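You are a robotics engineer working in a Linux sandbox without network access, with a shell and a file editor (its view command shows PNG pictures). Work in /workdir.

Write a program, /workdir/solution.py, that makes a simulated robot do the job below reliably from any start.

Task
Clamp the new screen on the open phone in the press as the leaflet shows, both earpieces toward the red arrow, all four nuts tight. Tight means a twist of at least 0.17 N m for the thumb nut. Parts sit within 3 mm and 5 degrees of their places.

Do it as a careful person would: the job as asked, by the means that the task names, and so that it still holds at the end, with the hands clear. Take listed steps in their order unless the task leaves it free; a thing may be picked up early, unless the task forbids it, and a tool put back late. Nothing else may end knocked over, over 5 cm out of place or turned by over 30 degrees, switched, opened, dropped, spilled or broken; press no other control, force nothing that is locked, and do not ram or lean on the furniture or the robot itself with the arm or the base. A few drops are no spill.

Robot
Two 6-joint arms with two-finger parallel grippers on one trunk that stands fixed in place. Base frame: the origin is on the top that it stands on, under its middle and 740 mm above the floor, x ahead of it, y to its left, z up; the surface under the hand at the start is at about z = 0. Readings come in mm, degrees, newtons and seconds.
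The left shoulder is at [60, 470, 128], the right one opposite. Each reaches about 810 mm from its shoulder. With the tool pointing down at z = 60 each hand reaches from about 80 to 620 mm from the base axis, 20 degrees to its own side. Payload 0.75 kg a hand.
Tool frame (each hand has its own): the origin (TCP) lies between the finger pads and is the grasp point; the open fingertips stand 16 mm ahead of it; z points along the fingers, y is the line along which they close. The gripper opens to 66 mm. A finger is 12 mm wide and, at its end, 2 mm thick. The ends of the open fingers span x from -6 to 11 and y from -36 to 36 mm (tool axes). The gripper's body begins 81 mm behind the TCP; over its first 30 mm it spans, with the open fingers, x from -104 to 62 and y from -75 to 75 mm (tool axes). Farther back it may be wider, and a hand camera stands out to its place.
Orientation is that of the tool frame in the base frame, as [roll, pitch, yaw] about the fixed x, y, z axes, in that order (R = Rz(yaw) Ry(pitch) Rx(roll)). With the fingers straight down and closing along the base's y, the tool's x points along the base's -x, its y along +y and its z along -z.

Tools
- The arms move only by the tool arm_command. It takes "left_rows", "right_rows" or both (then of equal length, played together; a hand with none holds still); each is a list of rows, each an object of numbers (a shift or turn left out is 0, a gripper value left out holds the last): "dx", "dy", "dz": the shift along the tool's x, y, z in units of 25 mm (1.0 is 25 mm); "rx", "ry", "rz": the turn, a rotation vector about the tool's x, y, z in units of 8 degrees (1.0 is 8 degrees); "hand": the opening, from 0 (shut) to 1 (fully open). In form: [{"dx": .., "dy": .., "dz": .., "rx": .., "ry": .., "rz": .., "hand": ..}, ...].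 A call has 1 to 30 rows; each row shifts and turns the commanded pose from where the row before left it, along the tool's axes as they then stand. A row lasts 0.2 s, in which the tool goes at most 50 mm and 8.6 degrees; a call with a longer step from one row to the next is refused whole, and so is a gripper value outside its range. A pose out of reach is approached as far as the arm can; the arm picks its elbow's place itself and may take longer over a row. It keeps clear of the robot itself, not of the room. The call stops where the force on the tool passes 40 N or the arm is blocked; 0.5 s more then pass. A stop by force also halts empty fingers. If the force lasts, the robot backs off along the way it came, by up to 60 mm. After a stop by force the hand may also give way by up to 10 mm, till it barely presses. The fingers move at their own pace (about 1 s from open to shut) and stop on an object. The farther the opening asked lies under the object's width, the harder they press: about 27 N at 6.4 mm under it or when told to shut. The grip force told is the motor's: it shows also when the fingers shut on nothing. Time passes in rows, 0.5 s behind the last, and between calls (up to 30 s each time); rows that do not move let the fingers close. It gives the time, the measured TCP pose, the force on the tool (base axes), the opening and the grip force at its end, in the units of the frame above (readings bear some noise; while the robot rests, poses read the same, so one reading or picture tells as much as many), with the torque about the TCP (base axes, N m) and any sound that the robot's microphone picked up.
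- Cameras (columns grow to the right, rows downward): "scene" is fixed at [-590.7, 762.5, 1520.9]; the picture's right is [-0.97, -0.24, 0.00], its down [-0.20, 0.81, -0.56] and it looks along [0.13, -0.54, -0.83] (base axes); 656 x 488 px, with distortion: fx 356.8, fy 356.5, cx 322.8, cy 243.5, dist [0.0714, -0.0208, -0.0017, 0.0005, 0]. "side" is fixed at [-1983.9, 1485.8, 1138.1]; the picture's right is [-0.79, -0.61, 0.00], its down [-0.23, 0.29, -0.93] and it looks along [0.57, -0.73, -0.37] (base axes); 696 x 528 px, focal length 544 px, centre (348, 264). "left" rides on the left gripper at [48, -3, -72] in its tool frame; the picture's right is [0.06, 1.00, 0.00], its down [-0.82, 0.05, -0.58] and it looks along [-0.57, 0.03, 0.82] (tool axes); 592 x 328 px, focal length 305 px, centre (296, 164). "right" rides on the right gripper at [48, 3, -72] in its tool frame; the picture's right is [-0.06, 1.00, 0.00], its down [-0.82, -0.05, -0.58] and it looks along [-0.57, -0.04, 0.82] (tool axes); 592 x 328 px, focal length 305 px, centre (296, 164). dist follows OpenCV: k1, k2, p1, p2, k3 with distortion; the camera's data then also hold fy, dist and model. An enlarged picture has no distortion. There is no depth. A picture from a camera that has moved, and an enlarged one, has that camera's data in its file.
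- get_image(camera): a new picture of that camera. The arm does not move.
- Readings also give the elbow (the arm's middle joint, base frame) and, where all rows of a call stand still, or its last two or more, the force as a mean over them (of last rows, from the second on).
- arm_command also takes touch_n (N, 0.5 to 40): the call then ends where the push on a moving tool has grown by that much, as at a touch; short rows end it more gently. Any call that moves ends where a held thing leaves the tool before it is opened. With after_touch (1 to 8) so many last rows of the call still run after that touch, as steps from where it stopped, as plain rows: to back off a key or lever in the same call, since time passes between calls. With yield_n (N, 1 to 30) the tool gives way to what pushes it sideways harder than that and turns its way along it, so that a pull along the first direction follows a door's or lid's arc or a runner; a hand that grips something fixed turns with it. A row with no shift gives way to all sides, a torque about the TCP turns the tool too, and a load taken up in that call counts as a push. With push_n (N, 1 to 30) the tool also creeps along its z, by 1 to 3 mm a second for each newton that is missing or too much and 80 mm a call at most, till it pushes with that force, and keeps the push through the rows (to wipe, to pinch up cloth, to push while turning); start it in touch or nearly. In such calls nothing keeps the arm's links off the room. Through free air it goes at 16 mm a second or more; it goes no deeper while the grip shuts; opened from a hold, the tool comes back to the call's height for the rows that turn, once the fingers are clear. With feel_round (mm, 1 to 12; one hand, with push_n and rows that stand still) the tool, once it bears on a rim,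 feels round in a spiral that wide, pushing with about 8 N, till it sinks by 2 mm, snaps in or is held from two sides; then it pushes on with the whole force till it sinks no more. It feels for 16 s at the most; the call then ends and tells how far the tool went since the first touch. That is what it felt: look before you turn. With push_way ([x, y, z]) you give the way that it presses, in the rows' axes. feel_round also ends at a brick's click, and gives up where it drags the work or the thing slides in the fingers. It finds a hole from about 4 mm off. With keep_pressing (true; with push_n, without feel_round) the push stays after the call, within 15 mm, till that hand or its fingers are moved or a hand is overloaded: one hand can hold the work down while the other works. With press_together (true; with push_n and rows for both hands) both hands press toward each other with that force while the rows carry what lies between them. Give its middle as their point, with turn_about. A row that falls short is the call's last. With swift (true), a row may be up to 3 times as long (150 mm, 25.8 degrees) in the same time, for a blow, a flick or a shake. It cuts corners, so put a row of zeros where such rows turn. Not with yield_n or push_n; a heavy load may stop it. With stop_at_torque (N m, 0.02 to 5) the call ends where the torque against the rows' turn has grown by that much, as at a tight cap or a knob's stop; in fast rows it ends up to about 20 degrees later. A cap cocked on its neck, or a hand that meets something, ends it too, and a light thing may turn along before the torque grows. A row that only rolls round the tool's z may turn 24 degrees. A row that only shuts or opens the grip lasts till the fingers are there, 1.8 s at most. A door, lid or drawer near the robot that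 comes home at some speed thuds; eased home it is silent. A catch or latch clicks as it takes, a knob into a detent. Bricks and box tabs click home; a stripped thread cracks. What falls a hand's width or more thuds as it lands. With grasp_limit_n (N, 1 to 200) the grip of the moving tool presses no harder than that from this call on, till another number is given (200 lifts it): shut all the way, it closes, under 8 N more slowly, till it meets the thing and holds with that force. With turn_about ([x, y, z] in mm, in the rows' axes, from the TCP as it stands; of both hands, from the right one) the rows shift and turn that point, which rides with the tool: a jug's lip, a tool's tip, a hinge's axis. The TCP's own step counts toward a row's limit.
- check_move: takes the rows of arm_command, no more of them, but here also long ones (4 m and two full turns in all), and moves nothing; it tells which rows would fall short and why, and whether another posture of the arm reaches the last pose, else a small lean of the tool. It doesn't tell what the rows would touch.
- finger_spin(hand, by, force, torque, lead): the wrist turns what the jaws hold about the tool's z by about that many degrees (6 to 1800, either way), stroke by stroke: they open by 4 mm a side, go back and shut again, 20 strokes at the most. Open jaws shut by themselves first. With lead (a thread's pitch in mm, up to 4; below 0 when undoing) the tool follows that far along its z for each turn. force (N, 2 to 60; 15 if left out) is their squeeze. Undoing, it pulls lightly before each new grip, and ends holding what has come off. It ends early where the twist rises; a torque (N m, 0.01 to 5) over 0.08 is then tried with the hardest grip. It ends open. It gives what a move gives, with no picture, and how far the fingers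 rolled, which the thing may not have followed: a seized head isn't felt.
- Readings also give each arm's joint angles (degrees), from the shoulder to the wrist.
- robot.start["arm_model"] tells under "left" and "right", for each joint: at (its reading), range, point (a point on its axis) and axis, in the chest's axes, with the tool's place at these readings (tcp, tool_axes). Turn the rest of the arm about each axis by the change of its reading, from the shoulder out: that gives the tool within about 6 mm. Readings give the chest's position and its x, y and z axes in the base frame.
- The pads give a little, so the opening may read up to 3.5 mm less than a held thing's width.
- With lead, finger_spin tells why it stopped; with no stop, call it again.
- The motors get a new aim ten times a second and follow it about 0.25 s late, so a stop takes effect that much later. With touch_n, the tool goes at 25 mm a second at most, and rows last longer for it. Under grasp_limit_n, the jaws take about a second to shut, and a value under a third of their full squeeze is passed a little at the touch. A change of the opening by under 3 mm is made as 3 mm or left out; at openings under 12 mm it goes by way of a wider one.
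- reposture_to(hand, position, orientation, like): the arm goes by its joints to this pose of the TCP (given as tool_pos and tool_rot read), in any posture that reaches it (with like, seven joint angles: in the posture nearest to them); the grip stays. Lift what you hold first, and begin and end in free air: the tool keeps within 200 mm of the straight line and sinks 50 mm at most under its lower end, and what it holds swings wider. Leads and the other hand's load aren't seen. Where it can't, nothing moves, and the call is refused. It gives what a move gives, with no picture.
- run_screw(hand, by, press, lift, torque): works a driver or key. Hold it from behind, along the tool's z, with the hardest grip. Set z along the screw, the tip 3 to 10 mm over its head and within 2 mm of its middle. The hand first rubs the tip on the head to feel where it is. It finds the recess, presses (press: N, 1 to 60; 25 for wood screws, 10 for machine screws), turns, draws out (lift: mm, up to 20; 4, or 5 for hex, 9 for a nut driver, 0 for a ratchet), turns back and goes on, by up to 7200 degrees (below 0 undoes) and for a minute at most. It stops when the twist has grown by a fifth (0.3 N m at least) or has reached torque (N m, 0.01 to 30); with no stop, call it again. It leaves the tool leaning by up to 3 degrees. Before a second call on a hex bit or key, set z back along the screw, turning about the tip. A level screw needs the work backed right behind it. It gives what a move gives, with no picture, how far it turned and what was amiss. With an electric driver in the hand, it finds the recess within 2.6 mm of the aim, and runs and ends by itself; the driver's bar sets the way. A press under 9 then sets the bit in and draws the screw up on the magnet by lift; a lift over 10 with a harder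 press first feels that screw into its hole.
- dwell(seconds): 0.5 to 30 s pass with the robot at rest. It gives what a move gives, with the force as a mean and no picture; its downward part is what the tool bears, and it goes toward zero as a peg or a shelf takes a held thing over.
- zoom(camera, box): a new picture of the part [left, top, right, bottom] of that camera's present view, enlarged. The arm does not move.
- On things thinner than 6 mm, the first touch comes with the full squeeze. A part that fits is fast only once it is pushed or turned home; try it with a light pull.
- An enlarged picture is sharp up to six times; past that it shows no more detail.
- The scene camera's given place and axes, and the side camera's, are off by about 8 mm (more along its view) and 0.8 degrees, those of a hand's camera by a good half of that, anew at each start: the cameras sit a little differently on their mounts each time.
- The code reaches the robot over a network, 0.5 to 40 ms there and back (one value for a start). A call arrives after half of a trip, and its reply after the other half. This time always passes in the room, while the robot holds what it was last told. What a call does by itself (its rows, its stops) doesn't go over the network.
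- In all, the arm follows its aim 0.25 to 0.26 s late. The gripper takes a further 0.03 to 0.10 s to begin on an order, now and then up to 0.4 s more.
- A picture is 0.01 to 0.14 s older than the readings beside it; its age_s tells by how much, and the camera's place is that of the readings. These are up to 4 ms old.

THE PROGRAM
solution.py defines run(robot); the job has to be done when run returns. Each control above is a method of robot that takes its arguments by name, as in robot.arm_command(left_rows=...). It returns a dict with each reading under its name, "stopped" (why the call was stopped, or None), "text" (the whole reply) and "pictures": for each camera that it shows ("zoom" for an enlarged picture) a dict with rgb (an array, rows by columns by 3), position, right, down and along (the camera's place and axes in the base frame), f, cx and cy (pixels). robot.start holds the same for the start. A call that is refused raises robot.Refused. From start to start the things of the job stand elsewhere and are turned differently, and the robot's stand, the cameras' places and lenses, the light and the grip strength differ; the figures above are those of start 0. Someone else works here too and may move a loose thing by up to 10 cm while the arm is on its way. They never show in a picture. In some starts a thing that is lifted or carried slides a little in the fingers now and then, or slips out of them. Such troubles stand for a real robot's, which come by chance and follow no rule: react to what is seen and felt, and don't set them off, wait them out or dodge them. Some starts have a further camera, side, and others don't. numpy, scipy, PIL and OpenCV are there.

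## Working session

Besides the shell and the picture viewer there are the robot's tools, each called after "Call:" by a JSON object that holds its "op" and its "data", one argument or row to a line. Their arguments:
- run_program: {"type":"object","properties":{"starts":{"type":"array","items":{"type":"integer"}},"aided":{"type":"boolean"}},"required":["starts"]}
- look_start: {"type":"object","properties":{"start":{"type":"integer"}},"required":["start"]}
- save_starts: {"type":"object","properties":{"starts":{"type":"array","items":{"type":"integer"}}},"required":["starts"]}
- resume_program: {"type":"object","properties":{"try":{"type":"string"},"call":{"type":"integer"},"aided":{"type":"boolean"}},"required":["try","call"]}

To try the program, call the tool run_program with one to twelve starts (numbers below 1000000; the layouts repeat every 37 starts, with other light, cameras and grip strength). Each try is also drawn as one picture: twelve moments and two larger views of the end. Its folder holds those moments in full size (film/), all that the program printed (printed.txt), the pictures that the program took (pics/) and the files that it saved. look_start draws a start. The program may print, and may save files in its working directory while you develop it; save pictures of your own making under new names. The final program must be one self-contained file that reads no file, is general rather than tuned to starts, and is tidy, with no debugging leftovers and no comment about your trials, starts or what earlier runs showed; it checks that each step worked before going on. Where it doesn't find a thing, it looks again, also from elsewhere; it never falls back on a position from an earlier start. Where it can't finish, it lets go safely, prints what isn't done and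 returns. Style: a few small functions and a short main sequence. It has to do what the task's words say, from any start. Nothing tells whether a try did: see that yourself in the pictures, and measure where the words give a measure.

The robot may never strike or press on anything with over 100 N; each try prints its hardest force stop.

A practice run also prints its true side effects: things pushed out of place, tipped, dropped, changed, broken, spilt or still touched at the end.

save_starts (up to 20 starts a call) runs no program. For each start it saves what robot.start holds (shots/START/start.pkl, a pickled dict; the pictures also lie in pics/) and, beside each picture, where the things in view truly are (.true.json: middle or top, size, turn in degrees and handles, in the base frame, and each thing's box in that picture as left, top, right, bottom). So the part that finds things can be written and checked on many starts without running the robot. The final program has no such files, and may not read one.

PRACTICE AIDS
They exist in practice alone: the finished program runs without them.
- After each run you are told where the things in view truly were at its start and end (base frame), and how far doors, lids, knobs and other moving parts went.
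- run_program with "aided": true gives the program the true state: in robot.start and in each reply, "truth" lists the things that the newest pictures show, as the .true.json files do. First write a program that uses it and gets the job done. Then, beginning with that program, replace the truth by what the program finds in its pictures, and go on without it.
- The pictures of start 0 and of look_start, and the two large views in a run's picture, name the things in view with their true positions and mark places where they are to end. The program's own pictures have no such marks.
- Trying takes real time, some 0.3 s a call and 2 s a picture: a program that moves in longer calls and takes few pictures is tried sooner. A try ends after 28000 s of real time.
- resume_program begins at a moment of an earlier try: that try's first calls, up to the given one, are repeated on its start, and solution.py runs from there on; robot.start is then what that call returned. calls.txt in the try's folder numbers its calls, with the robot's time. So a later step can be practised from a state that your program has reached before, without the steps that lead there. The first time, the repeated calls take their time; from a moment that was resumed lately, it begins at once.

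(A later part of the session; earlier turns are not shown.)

```bash
cd /workdir/runs; head -1 026_start11/out.txt | cut -c1-1200; cut -c1-330 026_start11/out.txt | sed -E 's/right joints allow.*//; s/right hand out of reach, approached as far as the arm can//' | awk 'NR>1' | cut -c1-210 | head -120
```

```text
115 0 -135 [ 20. -32. 164.  -0.  49. 135.] clear -59 0.4s right hand would fall short: row 4, 5 (row 4: the arm would meet the robot's body; short by 34.0 mm and 11.0 degrees; no clear posture reaches the last pose from here) {'stopped': None, 'right hand would fall short': "row 4, 5 (row 4: the arm would meet the robot's body; short by 34.0 mm and 11.0 degrees; no clear posture reaches the last pose from here)", 'truth': [{'name': 'press bed', 'centre': [258.0, 274.0, 18.0], 'size': [122.0, 58.0, 8.0], 'yaw': 0.0, 'tilt': 0, 'foot_top_z': [14.0, 22.0]}, {'name': 'open phone', 'centre': [180.0, 164.0, 18.0], 'size': [122.0, 58.0, 8.0], 'yaw': -90.0, 'tilt': 0, 'foot_top_z': [14.0, 22.0]}, {'name': 'new screen', 'centre': [260.0, 162.0, 15.0], 'size': [122.0, 58.0, 3.0], 'yaw': -91.0, 'tilt': 0, 'foot_top_z': [14.0, 17.0]}, {'name': 'press pad', 'centre': [336.0, 164.0, 18.0], 'size': [122.0, 58.0, 8.0], 'yaw': -90.0, 'tilt': 0, 'foot_top_z': [14.0, 22.0]}, {'name': 'pressure plate', 'centre': [187.0, -199.0, 4.0], 'size': [122.0, 58.0, 8.0], 'yaw': -171.0, 'tilt': 0, 'foot_top_z': [0.0, 8.0]}, {'name': 'guide pin', 'centre': [348.0, -224.0, 26.0], 'size': [10.0, 10.0, 44.0], 'yaw':
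115 0 -90 [ 20. -32. 164.  -0.  49.  90.] clear -31 0.3s right hand would fall short: row 4, 5 (row 4: the arm would meet the robot's body; short by 37.0 mm and 7.0 degrees; no clear posture reaches the last po
115 0 -45 [ 20. -32. 164.  -0.  49.  45.] clear -52 0.3s right hand would fall short: row 4, 5 (row 4: the arm would meet the robot's body; short by 34.0 mm and 3.0 degrees; no clear posture reaches the last po
115 0 0 [ 20. -32. 164.  -0.  49.   0.] clear -18 0.3s right hand would fall short: row 4, 5 (row 4: the arm would meet the robot's body; short by 8.0 mm and 0.0 degrees; no clear posture reaches the last pose 
115 0 45 [ 20. -32. 164.   0.  49. -45.] clear -51 0.3s right hand would fall short: row 4, 5 (row 4: the arm would meet the robot's body; short by 34.0 mm and 7.0 degrees; no clear posture reaches the last pos
115 0 90 [ 20. -32. 164.   0.  49. -90.] clear -31 0.3s right hand would fall short: row 4, 5 (row 4: the arm would meet the robot's body; short by 36.0 mm and 11.0 degrees; no clear posture reaches the last po
115 0 135 [  20.  -32.  164.    0.   49. -135.] clear -59 0.3s right hand would fall short: row 4, 5 (row 4: the arm would meet the robot's body; short by 35.0 mm and 16.0 degrees; no clear posture reaches the 
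115 -16 -135 [ 34. -19. 157. -10.  56. 156.] clear -51 0.3s right hand would fall short: row 4, 5 (row 4: the arm would meet the robot's body; short by 37.0 mm and 12.0 degrees; no clear posture reaches the las
115 -16 -90 [ 46. -27. 162. -18.  53. 128.] clear -31 0.3s right hand would fall short: row 4, 5 (row 4: the arm would meet the robot's body; short by 41.0 mm and 8.0 degrees; no clear posture reaches the last 
115 -16 -45 [ 47. -40. 169. -21.  48.  86.] clear -63 0.3s right hand would fall short: row 4, 5 (row 4: the arm would meet the robot's body; short by 36.0 mm and 3.0 degrees; no clear posture reaches the last 
115 -16 45 [ -7. -40. 169.  21.  48. -85.] clear -63 0.4s right hand would fall short: row 4, 5 (row 4: the arm would meet the robot's body; short by 32.0 mm and 6.0 degrees; no clear posture reaches the last p
115 -16 90 [  -6.  -27.  163.   18.   53. -128.] clear -31 0.3s right hand would fall short: row 4, 5 (row 4: the arm would meet the robot's body; short by 36.0 mm and 12.0 degrees; no clear posture reaches the
115 -16 135 [   6.  -19.  157.   10.   56. -156.] clear -51 0.4s right hand would fall short: row 4, 5 (row 4: the arm would meet the robot's body; short by 34.0 mm and 16.0 degrees; no clear posture reaches th
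115 16 -135 [ -7. -40. 169.  21.  48.  95.] clear -64 0.3s right hand would fall short: row 4, 5 (row 4: the arm would meet the robot's body; short by 33.0 mm and 11.0 degrees; no clear posture reaches the last
115 16 -90 [ -6. -27. 163.  18.  53.  52.] clear -31 0.3s right hand would fall short: row 4, 5 (row 4: the arm would meet the robot's body; short by 39.0 mm and 9.0 degrees; no clear posture reaches the last p
115 16 -45 [  6. -19. 157.  10.  56.  24.] clear -28 0.3s right hand would fall short: row 4, 5 (row 4: the arm would meet the robot's body; short by 33.0 mm and 3.0 degrees; no clear posture reaches the last p
115 16 0 [ 20. -17. 155.   0.  57.   0.] clear -6 0.2s right hand would fall short: row 4, 5 (row 4: the arm would meet the robot's body; short by 9.0 mm and 1.0 degrees; no clear posture reaches the last pose 
115 16 45 [ 34. -19. 157. -10.  56. -24.] clear -28 0.3s right hand would fall short: row 4, 5 (row 4: the arm would meet the robot's body; short by 36.0 mm and 7.0 degrees; no clear posture reaches the last po
115 16 90 [ 46. -27. 162. -18.  53. -52.] clear -31 0.3s right hand would fall short: row 4, 5 (row 4: the arm would meet the robot's body; short by 41.0 mm and 13.0 degrees; no clear posture reaches the last p
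115 16 135 [ 47. -40. 169. -21.  48. -94.] clear -64 0.3s right hand would fall short: row 4, 5 (row 4: the arm would meet the robot's body; short by 36.0 mm and 16.0 degrees; no clear posture reaches the last 
115 -32 -135 [ 42.  -5. 150. -13.  65. 166.] clear -31 0.3s right hand would fall short: row 4, 5 (row 4: the arm would meet the robot's body; short by 38.0 mm and 13.0 degrees; no clear posture reaches the las
115 -32 -90 [ 63. -13. 159. -27.  60. 152.] clear -31 0.3s right hand would fall short: row 4, 5 (row 4: the arm would meet the robot's body; short by 49.0 mm and 11.0 degrees; no clear posture reaches the last
115 -32 90 [ -23.  -13.  159.   27.   60. -152.] clear -31 0.3s right hand would fall short: row 4, 5 (row 4: the arm would meet the robot's body; short by 37.0 mm and 14.0 degrees; no clear posture reaches the
115 -32 135 [  -1.   -5.  150.   13.   65. -166.] clear -31 0.4s right hand would fall short: row 4, 5 (row 4: the arm would meet the robot's body; short by 33.0 mm and 17.0 degrees; no clear posture reaches th
115 32 -90 [-23. -13. 159.  27.  60.  28.] clear -31 0.3s right hand would fall short: row 4, 5 (row 4: the arm would meet the robot's body; short by 40.0 mm and 11.0 degrees; no clear posture reaches the last 
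115 32 -45 [ -1.  -5. 150.  13.  65.  14.] clear -10 0.3s right hand would fall short: row 4, 5 (row 4: the arm would meet the robot's body; short by 31.0 mm and 4.0 degrees; no clear posture reaches the last p
115 32 0 [ 20.  -2. 147.   0.  67.   0.] clear -8 0.3s right hand would fall short: row 4, 5 (row 4: the arm would meet the robot's body; short by 13.0 mm and 2.0 degrees; another posture of the arm reaches the
115 32 45 [ 42.  -5. 150. -13.  65. -14.] clear -10 0.3s right hand would fall short: row 4, 5 (row 4: the arm would meet the robot's body; short by 36.0 mm and 8.0 degrees; no clear posture reaches the last po
115 32 90 [ 63. -13. 159. -27.  60. -28.] clear -31 0.3s right hand would fall short: row 4, 5 (row 4: the arm would meet the robot's body; short by 47.0 mm and 17.0 degrees; no clear posture reaches the last p
115 -45 -90 [ 71.  -1. 156. -29.  66. 163.] clear -31 0.3s right hand would fall short: row 4, 5 (row 4: the arm would meet the robot's body; short by 55.0 mm and 15.0 degrees; no clear posture reaches the last
115 -45 90 [ -31.   -1.  156.   29.   66. -163.] clear -31 0.3s right hand would fall short: row 4, 5 (row 4: the arm would meet the robot's body; short by 39.0 mm and 20.0 degrees; no clear posture reaches the
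115 45 -90 [-31.  -1. 156.  29.  66.  17.] clear -30 0.3s right hand would fall short: row 4, 5 (row 4: the arm would meet the robot's body; short by 40.0 mm and 14.0 degrees; no clear posture reaches the last 
115 45 -45 [ -5.   6. 145.  15.  73.  10.] clear -9 0.4s right hand would fall short: row 4, 5 (row 4: the arm would meet the robot's body; short by 31.0 mm and 6.0 degrees; no clear posture reaches the last po
115 45 0 [ 20.   9. 141.   0.  75.   0.] clear -9 0.2s right hand would fall short: row 4, 5 (row 4: the arm would meet the robot's body; short by 13.0 mm and 2.0 degrees; another posture of the arm reaches the
115 45 45 [ 45.   6. 145. -15.  73. -10.] clear -9 0.3s right hand would fall short: row 4, 5 (row 4: the arm would meet the robot's body; short by 38.0 mm and 10.0 degrees; no clear posture reaches the last po
115 45 90 [ 71.  -1. 156. -29.  66. -17.] clear -30 0.3s right hand would fall short: row 4, 5 (row 4: the arm would meet the robot's body; short by 53.0 mm and 21.0 degrees; no clear posture reaches the last p
135 0 -135 [ 20. -27. 160.  -0.  46. 135.] clear -50 0.3s right hand would fall short: row 4, 5 (row 4: the arm would meet the robot's body; short by 16.0 mm and 5.0 degrees; no clear posture reaches the last p
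135 0 -90 [ 20. -27. 160.  -0.  46.  90.] clear -11 0.3s right hand would fall short: row 4, 5 (row 4: the arm would meet the robot's body; short by 23.0 mm and 5.0 degrees; no clear posture reaches the last po
135 0 -45 [ 20. -27. 160.  -0.  46.  45.] clear -33 0.3s right hand would fall short: row 4, 5 (row 4: the arm would meet the robot's body; short by 11.0 mm and 1.0 degrees; no clear posture reaches the last po
135 0 0 [ 20. -27. 160.  -0.  46.   0.] clear 2 0.2s right hand would fall short: row 5 (row 5: the arm would meet the robot's body; short by 14.0 mm and 0.0 degrees; another posture of the arm reaches the last
135 0 45 [ 20. -27. 160.   0.  46. -45.] clear -33 0.3s right hand would fall short: row 4, 5 (row 4: the arm would meet the robot's body; short by 16.0 mm and 3.0 degrees; no clear posture reaches the last pos
135 0 90 [ 20. -27. 160.   0.  46. -90.] clear -11 0.3s right hand would fall short: row 4, 5 (row 4: the arm would meet the robot's body; short by 22.0 mm and 7.0 degrees; no clear posture reaches the last pos
135 0 135 [  20.  -27.  160.    0.   46. -135.] clear -50 0.3s right hand would fall short: row 4, 5 (row 4: the arm would meet the robot's body; short by 11.0 mm and 5.0 degrees; no clear posture reaches the l
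135 -16 -135 [ 33. -15. 154. -10.  55. 155.] clear -46 0.3s right hand would fall short: row 4, 5 (row 4: the arm would meet the robot's body; short by 14.0 mm and 5.0 degrees; no clear posture reaches the last
135 -16 -90 [ 42. -22. 159. -19.  50. 126.] clear -11 0.3s right hand would fall short: row 4, 5 (row 4: the arm would meet the robot's body; short by 26.0 mm and 5.0 degrees; no clear posture reaches the last 
135 -16 -45 [ 42. -34. 166. -22.  43.  82.] clear -50 0.3s right hand would fall short: row 4, 5 (row 4: the arm would meet the robot's body; short by 15.0 mm and 1.0 degrees; no clear posture reaches the last 
135 -16 0 [ 20. -43. 170.  -0.  37.   0.] clear -25 0.2s right hand would fall short: row 5 (row 5: the arm would meet the robot's body; short by 38.0 mm and 0.0 degrees; no clear posture reaches the last pose 
135 -16 45 [ -2. -34. 166.  22.  43. -82.] clear -51 0.3s right hand would fall short: row 4, 5 (row 4: the arm would meet the robot's body; short by 16.0 mm and 3.0 degrees; no clear posture reaches the last p
135 -16 90 [  -2.  -22.  159.   19.   50. -126.] clear -11 0.3s right hand would fall short: row 4, 5 (row 4: the arm would meet the robot's body; short by 22.0 mm and 8.0 degrees; no clear posture reaches the 
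135 -16 135 [   7.  -15.  154.   10.   55. -155.] clear -46 0.3s right hand would fall short: row 4, 5 (row 4: the arm would meet the robot's body; short by 9.0 mm and 4.0 degrees; no clear posture reaches the 
135 16 -135 [ -2. -34. 166.  22.  43.  98.] clear -51 0.3s right hand would fall short: row 4, 5 (row 4: the arm would meet the robot's body; short by 16.0 mm and 6.0 degrees; no clear posture reaches the last 
135 16 -90 [ -2. -22. 159.  19.  50.  54.] clear -11 0.3s right hand would fall short: row 4, 5 (row 4: the arm would meet the robot's body; short by 22.0 mm and 5.0 degrees; no clear posture reaches the last p
135 16 -45 [  7. -15. 154.  10.  55.  25.] clear -11 0.3s right hand would fall short: row 4, 5 (row 4: the arm would meet the robot's body; short by 10.0 mm and 1.0 degrees; no clear posture reaches the last p
135 16 0 [ 20. -13. 151.   0.  57.   0.] clear 14 0.2s every row is in reach 
135 16 45 [ 33. -15. 154. -10.  55. -25.] clear -11 0.3s right hand would fall short: row 4, 5 (row 4: the arm would meet the robot's body; short by 16.0 mm and 3.0 degrees; no clear posture reaches the last po
135 16 90 [ 42. -22. 159. -19.  50. -54.] clear -11 0.3s right hand would fall short: row 4, 5 (row 4: the arm would meet the robot's body; short by 24.0 mm and 8.0 degrees; no clear posture reaches the last po
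135 16 135 [ 42. -34. 166. -22.  43. -98.] clear -50 0.3s right hand would fall short: row 4, 5 (row 4: the arm would meet the robot's body; short by 15.0 mm and 7.0 degrees; no clear posture reaches the last p
135 -32 -135 [ 40.  -2. 147. -14.  66. 164.] clear -19 0.3s right hand would fall short: row 4, 5 (row 4: the arm would meet the robot's body; short by 15.0 mm and 5.0 degrees; no clear posture reaches the last
135 -32 -90 [ 58. -11. 157. -29.  59. 149.] clear -11 0.3s right hand would fall short: row 4, 5 (row 4: the arm would meet the robot's body; short by 28.0 mm and 6.0 degrees; no clear posture reaches the last 
135 -32 -45 [ 71. -28. 170. -43.  51. 127.] clear -50 0.3s right hand would fall short: row 4, 5 (row 4: the arm would meet the robot's body; short by 20.0 mm and 3.0 degrees; no clear posture reaches the last 
135 -32 90 [ -18.  -11.  157.   29.   59. -149.] clear -11 0.3s right hand would fall short: row 4, 5 (row 4: the arm would meet the robot's body; short by 21.0 mm and 8.0 degrees; no clear posture reaches the 
135 -32 135 [   0.   -2.  147.   14.   65. -164.] clear -19 0.3s right hand would fall short: row 4, 5 (row 4: the arm would meet the robot's body; short by 9.0 mm and 5.0 degrees; no clear posture reaches the 
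135 32 -90 [-18. -11. 157.  29.  59.  31.] clear -11 0.3s right hand would fall short: row 4, 5 (row 4: the arm would meet the robot's body; short by 20.0 mm and 6.0 degrees; no clear posture reaches the last p
135 32 -45 [  0.  -2. 147.  14.  65.  16.] clear 2 0.2s right hand would fall short: row 4, 5 (row 4: the arm would meet the robot's body; short by 12.0 mm and 2.0 degrees; no clear posture reaches the last pos
135 32 0 [ 20.   1. 143.   0.  68.   0.] clear 11 0.2s every row is in reach 
135 32 45 [ 40.  -2. 147. -14.  66. -16.] clear 2 0.3s right hand would fall short: row 4, 5 (row 4: the arm would meet the robot's body; short by 18.0 mm and 4.0 degrees; no clear posture reaches the last pose
135 32 90 [ 58. -11. 157. -29.  59. -31.] clear -11 0.3s right hand would fall short: row 4, 5 (row 4: the arm would meet the robot's body; short by 26.0 mm and 10.0 degrees; no clear posture reaches the last p
135 32 135 [ 71. -28. 170. -43.  51. -53.] clear -50 0.3s right hand would fall short: row 4, 5 (row 4: the arm would meet the robot's body; short by 23.0 mm and 12.0 degrees; no clear posture reaches the last 
135 -45 -90 [ 66.   1. 153. -32.  66. 161.] clear -11 0.3s right hand would fall short: row 4, 5 (row 4: the arm would meet the robot's body; short by 31.0 mm and 9.0 degrees; no clear posture reaches the last 
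135 -45 90 [ -26.    1.  153.   32.   66. -161.] clear -11 0.3s right hand would fall short: row 4, 5 (row 4: the arm would meet the robot's body; short by 21.0 mm and 11.0 degrees; no clear posture reaches the
135 45 -90 [-26.   1. 153.  32.  66.  19.] clear -10 0.3s right hand would fall short: row 4, 5 (row 4: the arm would meet the robot's body; short by 19.0 mm and 7.0 degrees; no clear posture reaches the last p
135 45 -45 [ -3.   9. 141.  16.  74.  11.] clear 1 0.2s right hand would fall short: row 4, 5 (row 4: the arm would meet the robot's body; short by 13.0 mm and 3.0 degrees; another posture of the arm reaches th
135 45 0 [ 20.  11. 137.   0.  77.   0.] clear 9 0.2s every row is in reach 
135 45 45 [ 43.   9. 141. -16.  74. -11.] clear 1 0.3s right hand would fall short: row 4, 5 (row 4: the arm would meet the robot's body; short by 18.0 mm and 5.0 degrees; no clear posture reaches the last pose
135 45 90 [ 66.   1. 153. -32.  66. -19.] clear -10 0.3s right hand would fall short: row 4, 5 (row 4: the arm would meet the robot's body; short by 28.0 mm and 12.0 degrees; no clear posture reaches the last p
155 0 -135 [ 20. -22. 157.  -0.  45. 135.] clear -36 0.3s right hand would fall short: row 5 (row 5: the arm would meet the robot's body; short by 51.0 mm and 0.0 degrees; no clear posture reaches the last pose
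155 0 -90 [ 20. -22. 157.  -0.  45.  90.] clear 9 0.3s right hand would fall short: row 4, 5 (row 4: the arm would meet the robot's body; short by 3.0 mm and 1.0 degrees; no clear posture reaches the last pose 
155 0 -45 [ 20. -22. 157.  -0.  45.  45.] clear -14 0.2s right hand would fall short: row 5 (row 5: the arm would meet the robot's body; short by 36.0 mm and 0.0 degrees; no clear posture reaches the last pose 
155 0 0 [ 20. -22. 157.  -0.  45.   0.] clear 20 0.2s every row is in reach 
155 0 45 [ 20. -22. 157.   0.  45. -45.] clear -14 0.3s right hand would fall short: row 5 (row 5: the arm would meet the robot's body; short by 55.0 mm and 0.0 degrees; no clear posture reaches the last pose f
155 0 90 [ 20. -22. 157.   0.  45. -90.] clear 9 0.3s right hand would fall short: row 5 (row 5: the arm would meet the robot's body; short by 62.0 mm and 1.0 degrees; no clear posture reaches the last pose fro
155 0 135 [  20.  -22.  157.    0.   45. -135.] clear -36 0.3s right hand would fall short: row 5 (row 5: the arm would meet the robot's body; short by 35.0 mm and 0.0 degrees; no clear posture reaches the last
155 -16 -135 [ 31. -11. 150. -11.  55. 154.] clear -26 0.2s right hand would fall short: row 5 (row 5: the arm would meet the robot's body; short by 36.0 mm and 0.0 degrees; no clear posture reaches the last po
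155 -16 -90 [ 40. -18. 156. -20.  49. 124.] clear 9 0.3s right hand would fall short: row 4, 5 (row 4: the arm would meet the robot's body; short by 5.0 mm and 1.0 degrees; no clear posture reaches the last pos
155 -16 -45 [ 39. -28. 163. -23.  40.  80.] clear -33 0.3s right hand would fall short: row 5 (row 5: the arm would meet the robot's body; short by 54.0 mm and 0.0 degrees; no clear posture reaches the last pos
155 -16 0 [ 20. -35. 167.  -0.  32.   0.] clear -5 0.2s right hand would fall short: row 5 (row 5: the arm would meet the robot's body; short by 17.0 mm and 0.0 degrees; no clear posture reaches the last pose f
155 -16 45 [  2. -28. 163.  23.  40. -80.] clear -33 0.3s right hand would fall short: row 5 (row 5: the arm would meet the robot's body; short by 61.0 mm and 0.0 degrees; no clear posture reaches the last pose
155 -16 90 [   0.  -18.  156.   20.   49. -124.] clear 9 0.3s right hand would fall short: row 5 (row 5: the arm would meet the robot's body; short by 60.0 mm and 1.0 degrees; no clear posture reaches the last 
155 -16 135 [   9.  -11.  150.   11.   55. -154.] clear -26 0.2s every row is in reach 
155 16 -135 [  2. -28. 163.  23.  40. 100.] clear -36 0.3s right hand would fall short: row 5 (row 5: the arm would meet the robot's body; short by 59.0 mm and 0.0 degrees; no clear posture reaches the last pos
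155 16 -90 [  0. -18. 156.  20.  49.  56.] clear 9 0.2s right hand would fall short: row 5 (row 5: the arm would meet the robot's body; short by 61.0 mm and 0.0 degrees; no clear posture reaches the last pose f
155 16 -45 [  9. -11. 150.  11.  55.  26.] clear 7 0.2s every row is in reach 
155 16 0 [ 20.  -9. 148.   0.  57.   0.] clear 20 0.2s every row is in reach 
155 16 45 [ 31. -11. 150. -11.  55. -26.] clear 7 0.2s right hand would fall short: row 5 (row 5: the arm would meet the robot's body; short by 35.0 mm and 0.0 degrees; no clear posture reaches the last pose fr
155 16 90 [ 40. -18. 156. -20.  49. -56.] clear 9 0.3s right hand would fall short: row 4, 5 (row 4: the arm would meet the robot's body; short by 4.0 mm and 1.0 degrees; no clear posture reaches the last pose 
155 16 135 [  39.  -28.  163.  -23.   40. -100.] clear -36 0.3s right hand would fall short: row 5 (row 5: the arm would meet the robot's body; short by 51.0 mm and 0.0 degrees; no clear posture reaches the las
155 -32 -135 [ 38.   1. 143. -15.  66. 163.] clear -1 0.2s every row is in reach 
155 -32 -90 [ 54.  -8. 153. -31.  58. 147.] clear 9 0.3s right hand would fall short: row 4, 5 (row 4: the arm would meet the robot's body; short by 8.0 mm and 2.0 degrees; no clear posture reaches the last pos
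155 -32 -45 [ 63. -24. 168. -47.  46. 124.] clear -36 0.3s right hand would fall short: row 5 (row 5: the arm would meet the robot's body; short by 61.0 mm and 0.0 degrees; no clear posture reaches the last pos
155 -32 45 [ -23.  -24.  168.   47.   46. -124.] clear -36 0.3s right hand would fall short: row 4, 5 (row 4: the arm would meet the robot's body; short by 4.0 mm and 1.0 degrees; no clear posture reaches the l
155 -32 90 [ -14.   -8.  153.   31.   58. -147.] clear 9 0.3s right hand would fall short: row 5 (row 5: the arm would meet the robot's body; short by 61.0 mm and 1.0 degrees; no clear posture reaches the last 
155 -32 135 [   2.    1.  143.   15.   66. -163.] clear -1 0.2s every row is in reach 
155 32 -135 [-23. -24. 168.  47.  46.  56.] clear -36 0.3s right hand would fall short: row 4, 5 (row 4: the arm would meet the robot's body; short by 4.0 mm and 2.0 degrees; no clear posture reaches the last p
155 32 -90 [-14.  -8. 153.  31.  58.  33.] clear 9 0.3s right hand would fall short: row 5 (row 5: the arm would meet the robot's body; short by 61.0 mm and 0.0 degrees; no clear posture reaches the last pose f
155 32 -45 [  2.   1. 143.  15.  66.  17.] clear 20 0.2s every row is in reach 
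155 32 0 [ 20.   4. 139.   0.  69.   0.] clear 20 0.2s every row is in reach 
155 32 45 [ 38.   1. 143. -15.  66. -17.] clear 20 0.2s every row is in reach 
155 32 90 [ 54.  -8. 153. -31.  58. -33.] clear 9 0.3s right hand would fall short: row 4, 5 (row 4: the arm would meet the robot's body; short by 6.0 mm and 2.0 degrees; no clear posture reaches the last pose 
155 32 135 [ 63. -24. 168. -47.  46. -56.] clear -36 0.3s right hand would fall short: row 5 (row 5: the arm would meet the robot's body; short by 59.0 mm and 0.0 degrees; no clear posture reaches the last pose
155 -45 -90 [ 62.   3. 150. -35.  65. 158.] clear 9 0.3s right hand would fall short: row 4, 5 (row 4: the arm would meet the robot's body; short by 10.0 mm and 3.0 degrees; no clear posture reaches the last po
155 -45 -45 [ 81. -12. 169. -56.  55. 153.] clear -36 0.3s right hand would fall short: row 4, 5 (row 4: the arm would meet the robot's body; short by 15.0 mm and 3.0 degrees; no clear posture reaches the last 
155 -45 45 [ -41.  -12.  169.   56.   55. -153.] clear -36 0.3s right hand would fall short: row 4, 5 (row 4: the arm would meet the robot's body; short by 7.0 mm and 3.0 degrees; no clear posture reaches the l
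155 -45 90 [ -22.    3.  150.   35.   65. -158.] clear 9 0.3s right hand would fall short: row 5 (row 5: the arm would meet the robot's body; short by 61.0 mm and 1.0 degrees; no clear posture reaches the last 
155 45 -135 [-41. -12. 169.  56.  55.  27.] clear -36 1.2s right hand would fall short: row 4, 5 (row 4: the arm would meet the robot's body; short by 12.0 mm and 7.0 degrees; no clear posture reaches the last 
155 45 -90 [-22.   3. 150.  35.  65.  22.] clear 9 0.3s right hand would fall short: row 5 (row 5: the arm would meet the robot's body; short by 57.0 mm and 1.0 degrees; no clear posture reaches the last pose f
155 45 -45 [ -1.  11. 137.  17.  75.  13.] clear 20 0.2s every row is in reach 
155 45 0 [ 20.  14. 132.   0.  79.   0.] clear 20 0.2s every row is in reach 
155 45 45 [ 41.  11. 137. -17.  75. -13.] clear 20 0.2s every row is in reach 
155 45 90 [ 62.   3. 150. -35.  65. -22.] clear 9 0.3s right hand would fall short: row 4, 5 (row 4: the arm would meet the robot's body; short by 8.0 mm and 3.0 degrees; no clear posture reaches the last pose 
155 45 135 [ 81. -12. 169. -56.  55. -27.] clear -36 0.3s right hand would fall short: row 4, 5 (row 4: the arm would meet the robot's body; short by 16.0 mm and 10.0 degrees; no clear posture reaches the last 
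180 0 -135 [ 20. -16. 153.  -0.  44. 135.] clear -15 0.2s every row is in reach 
```

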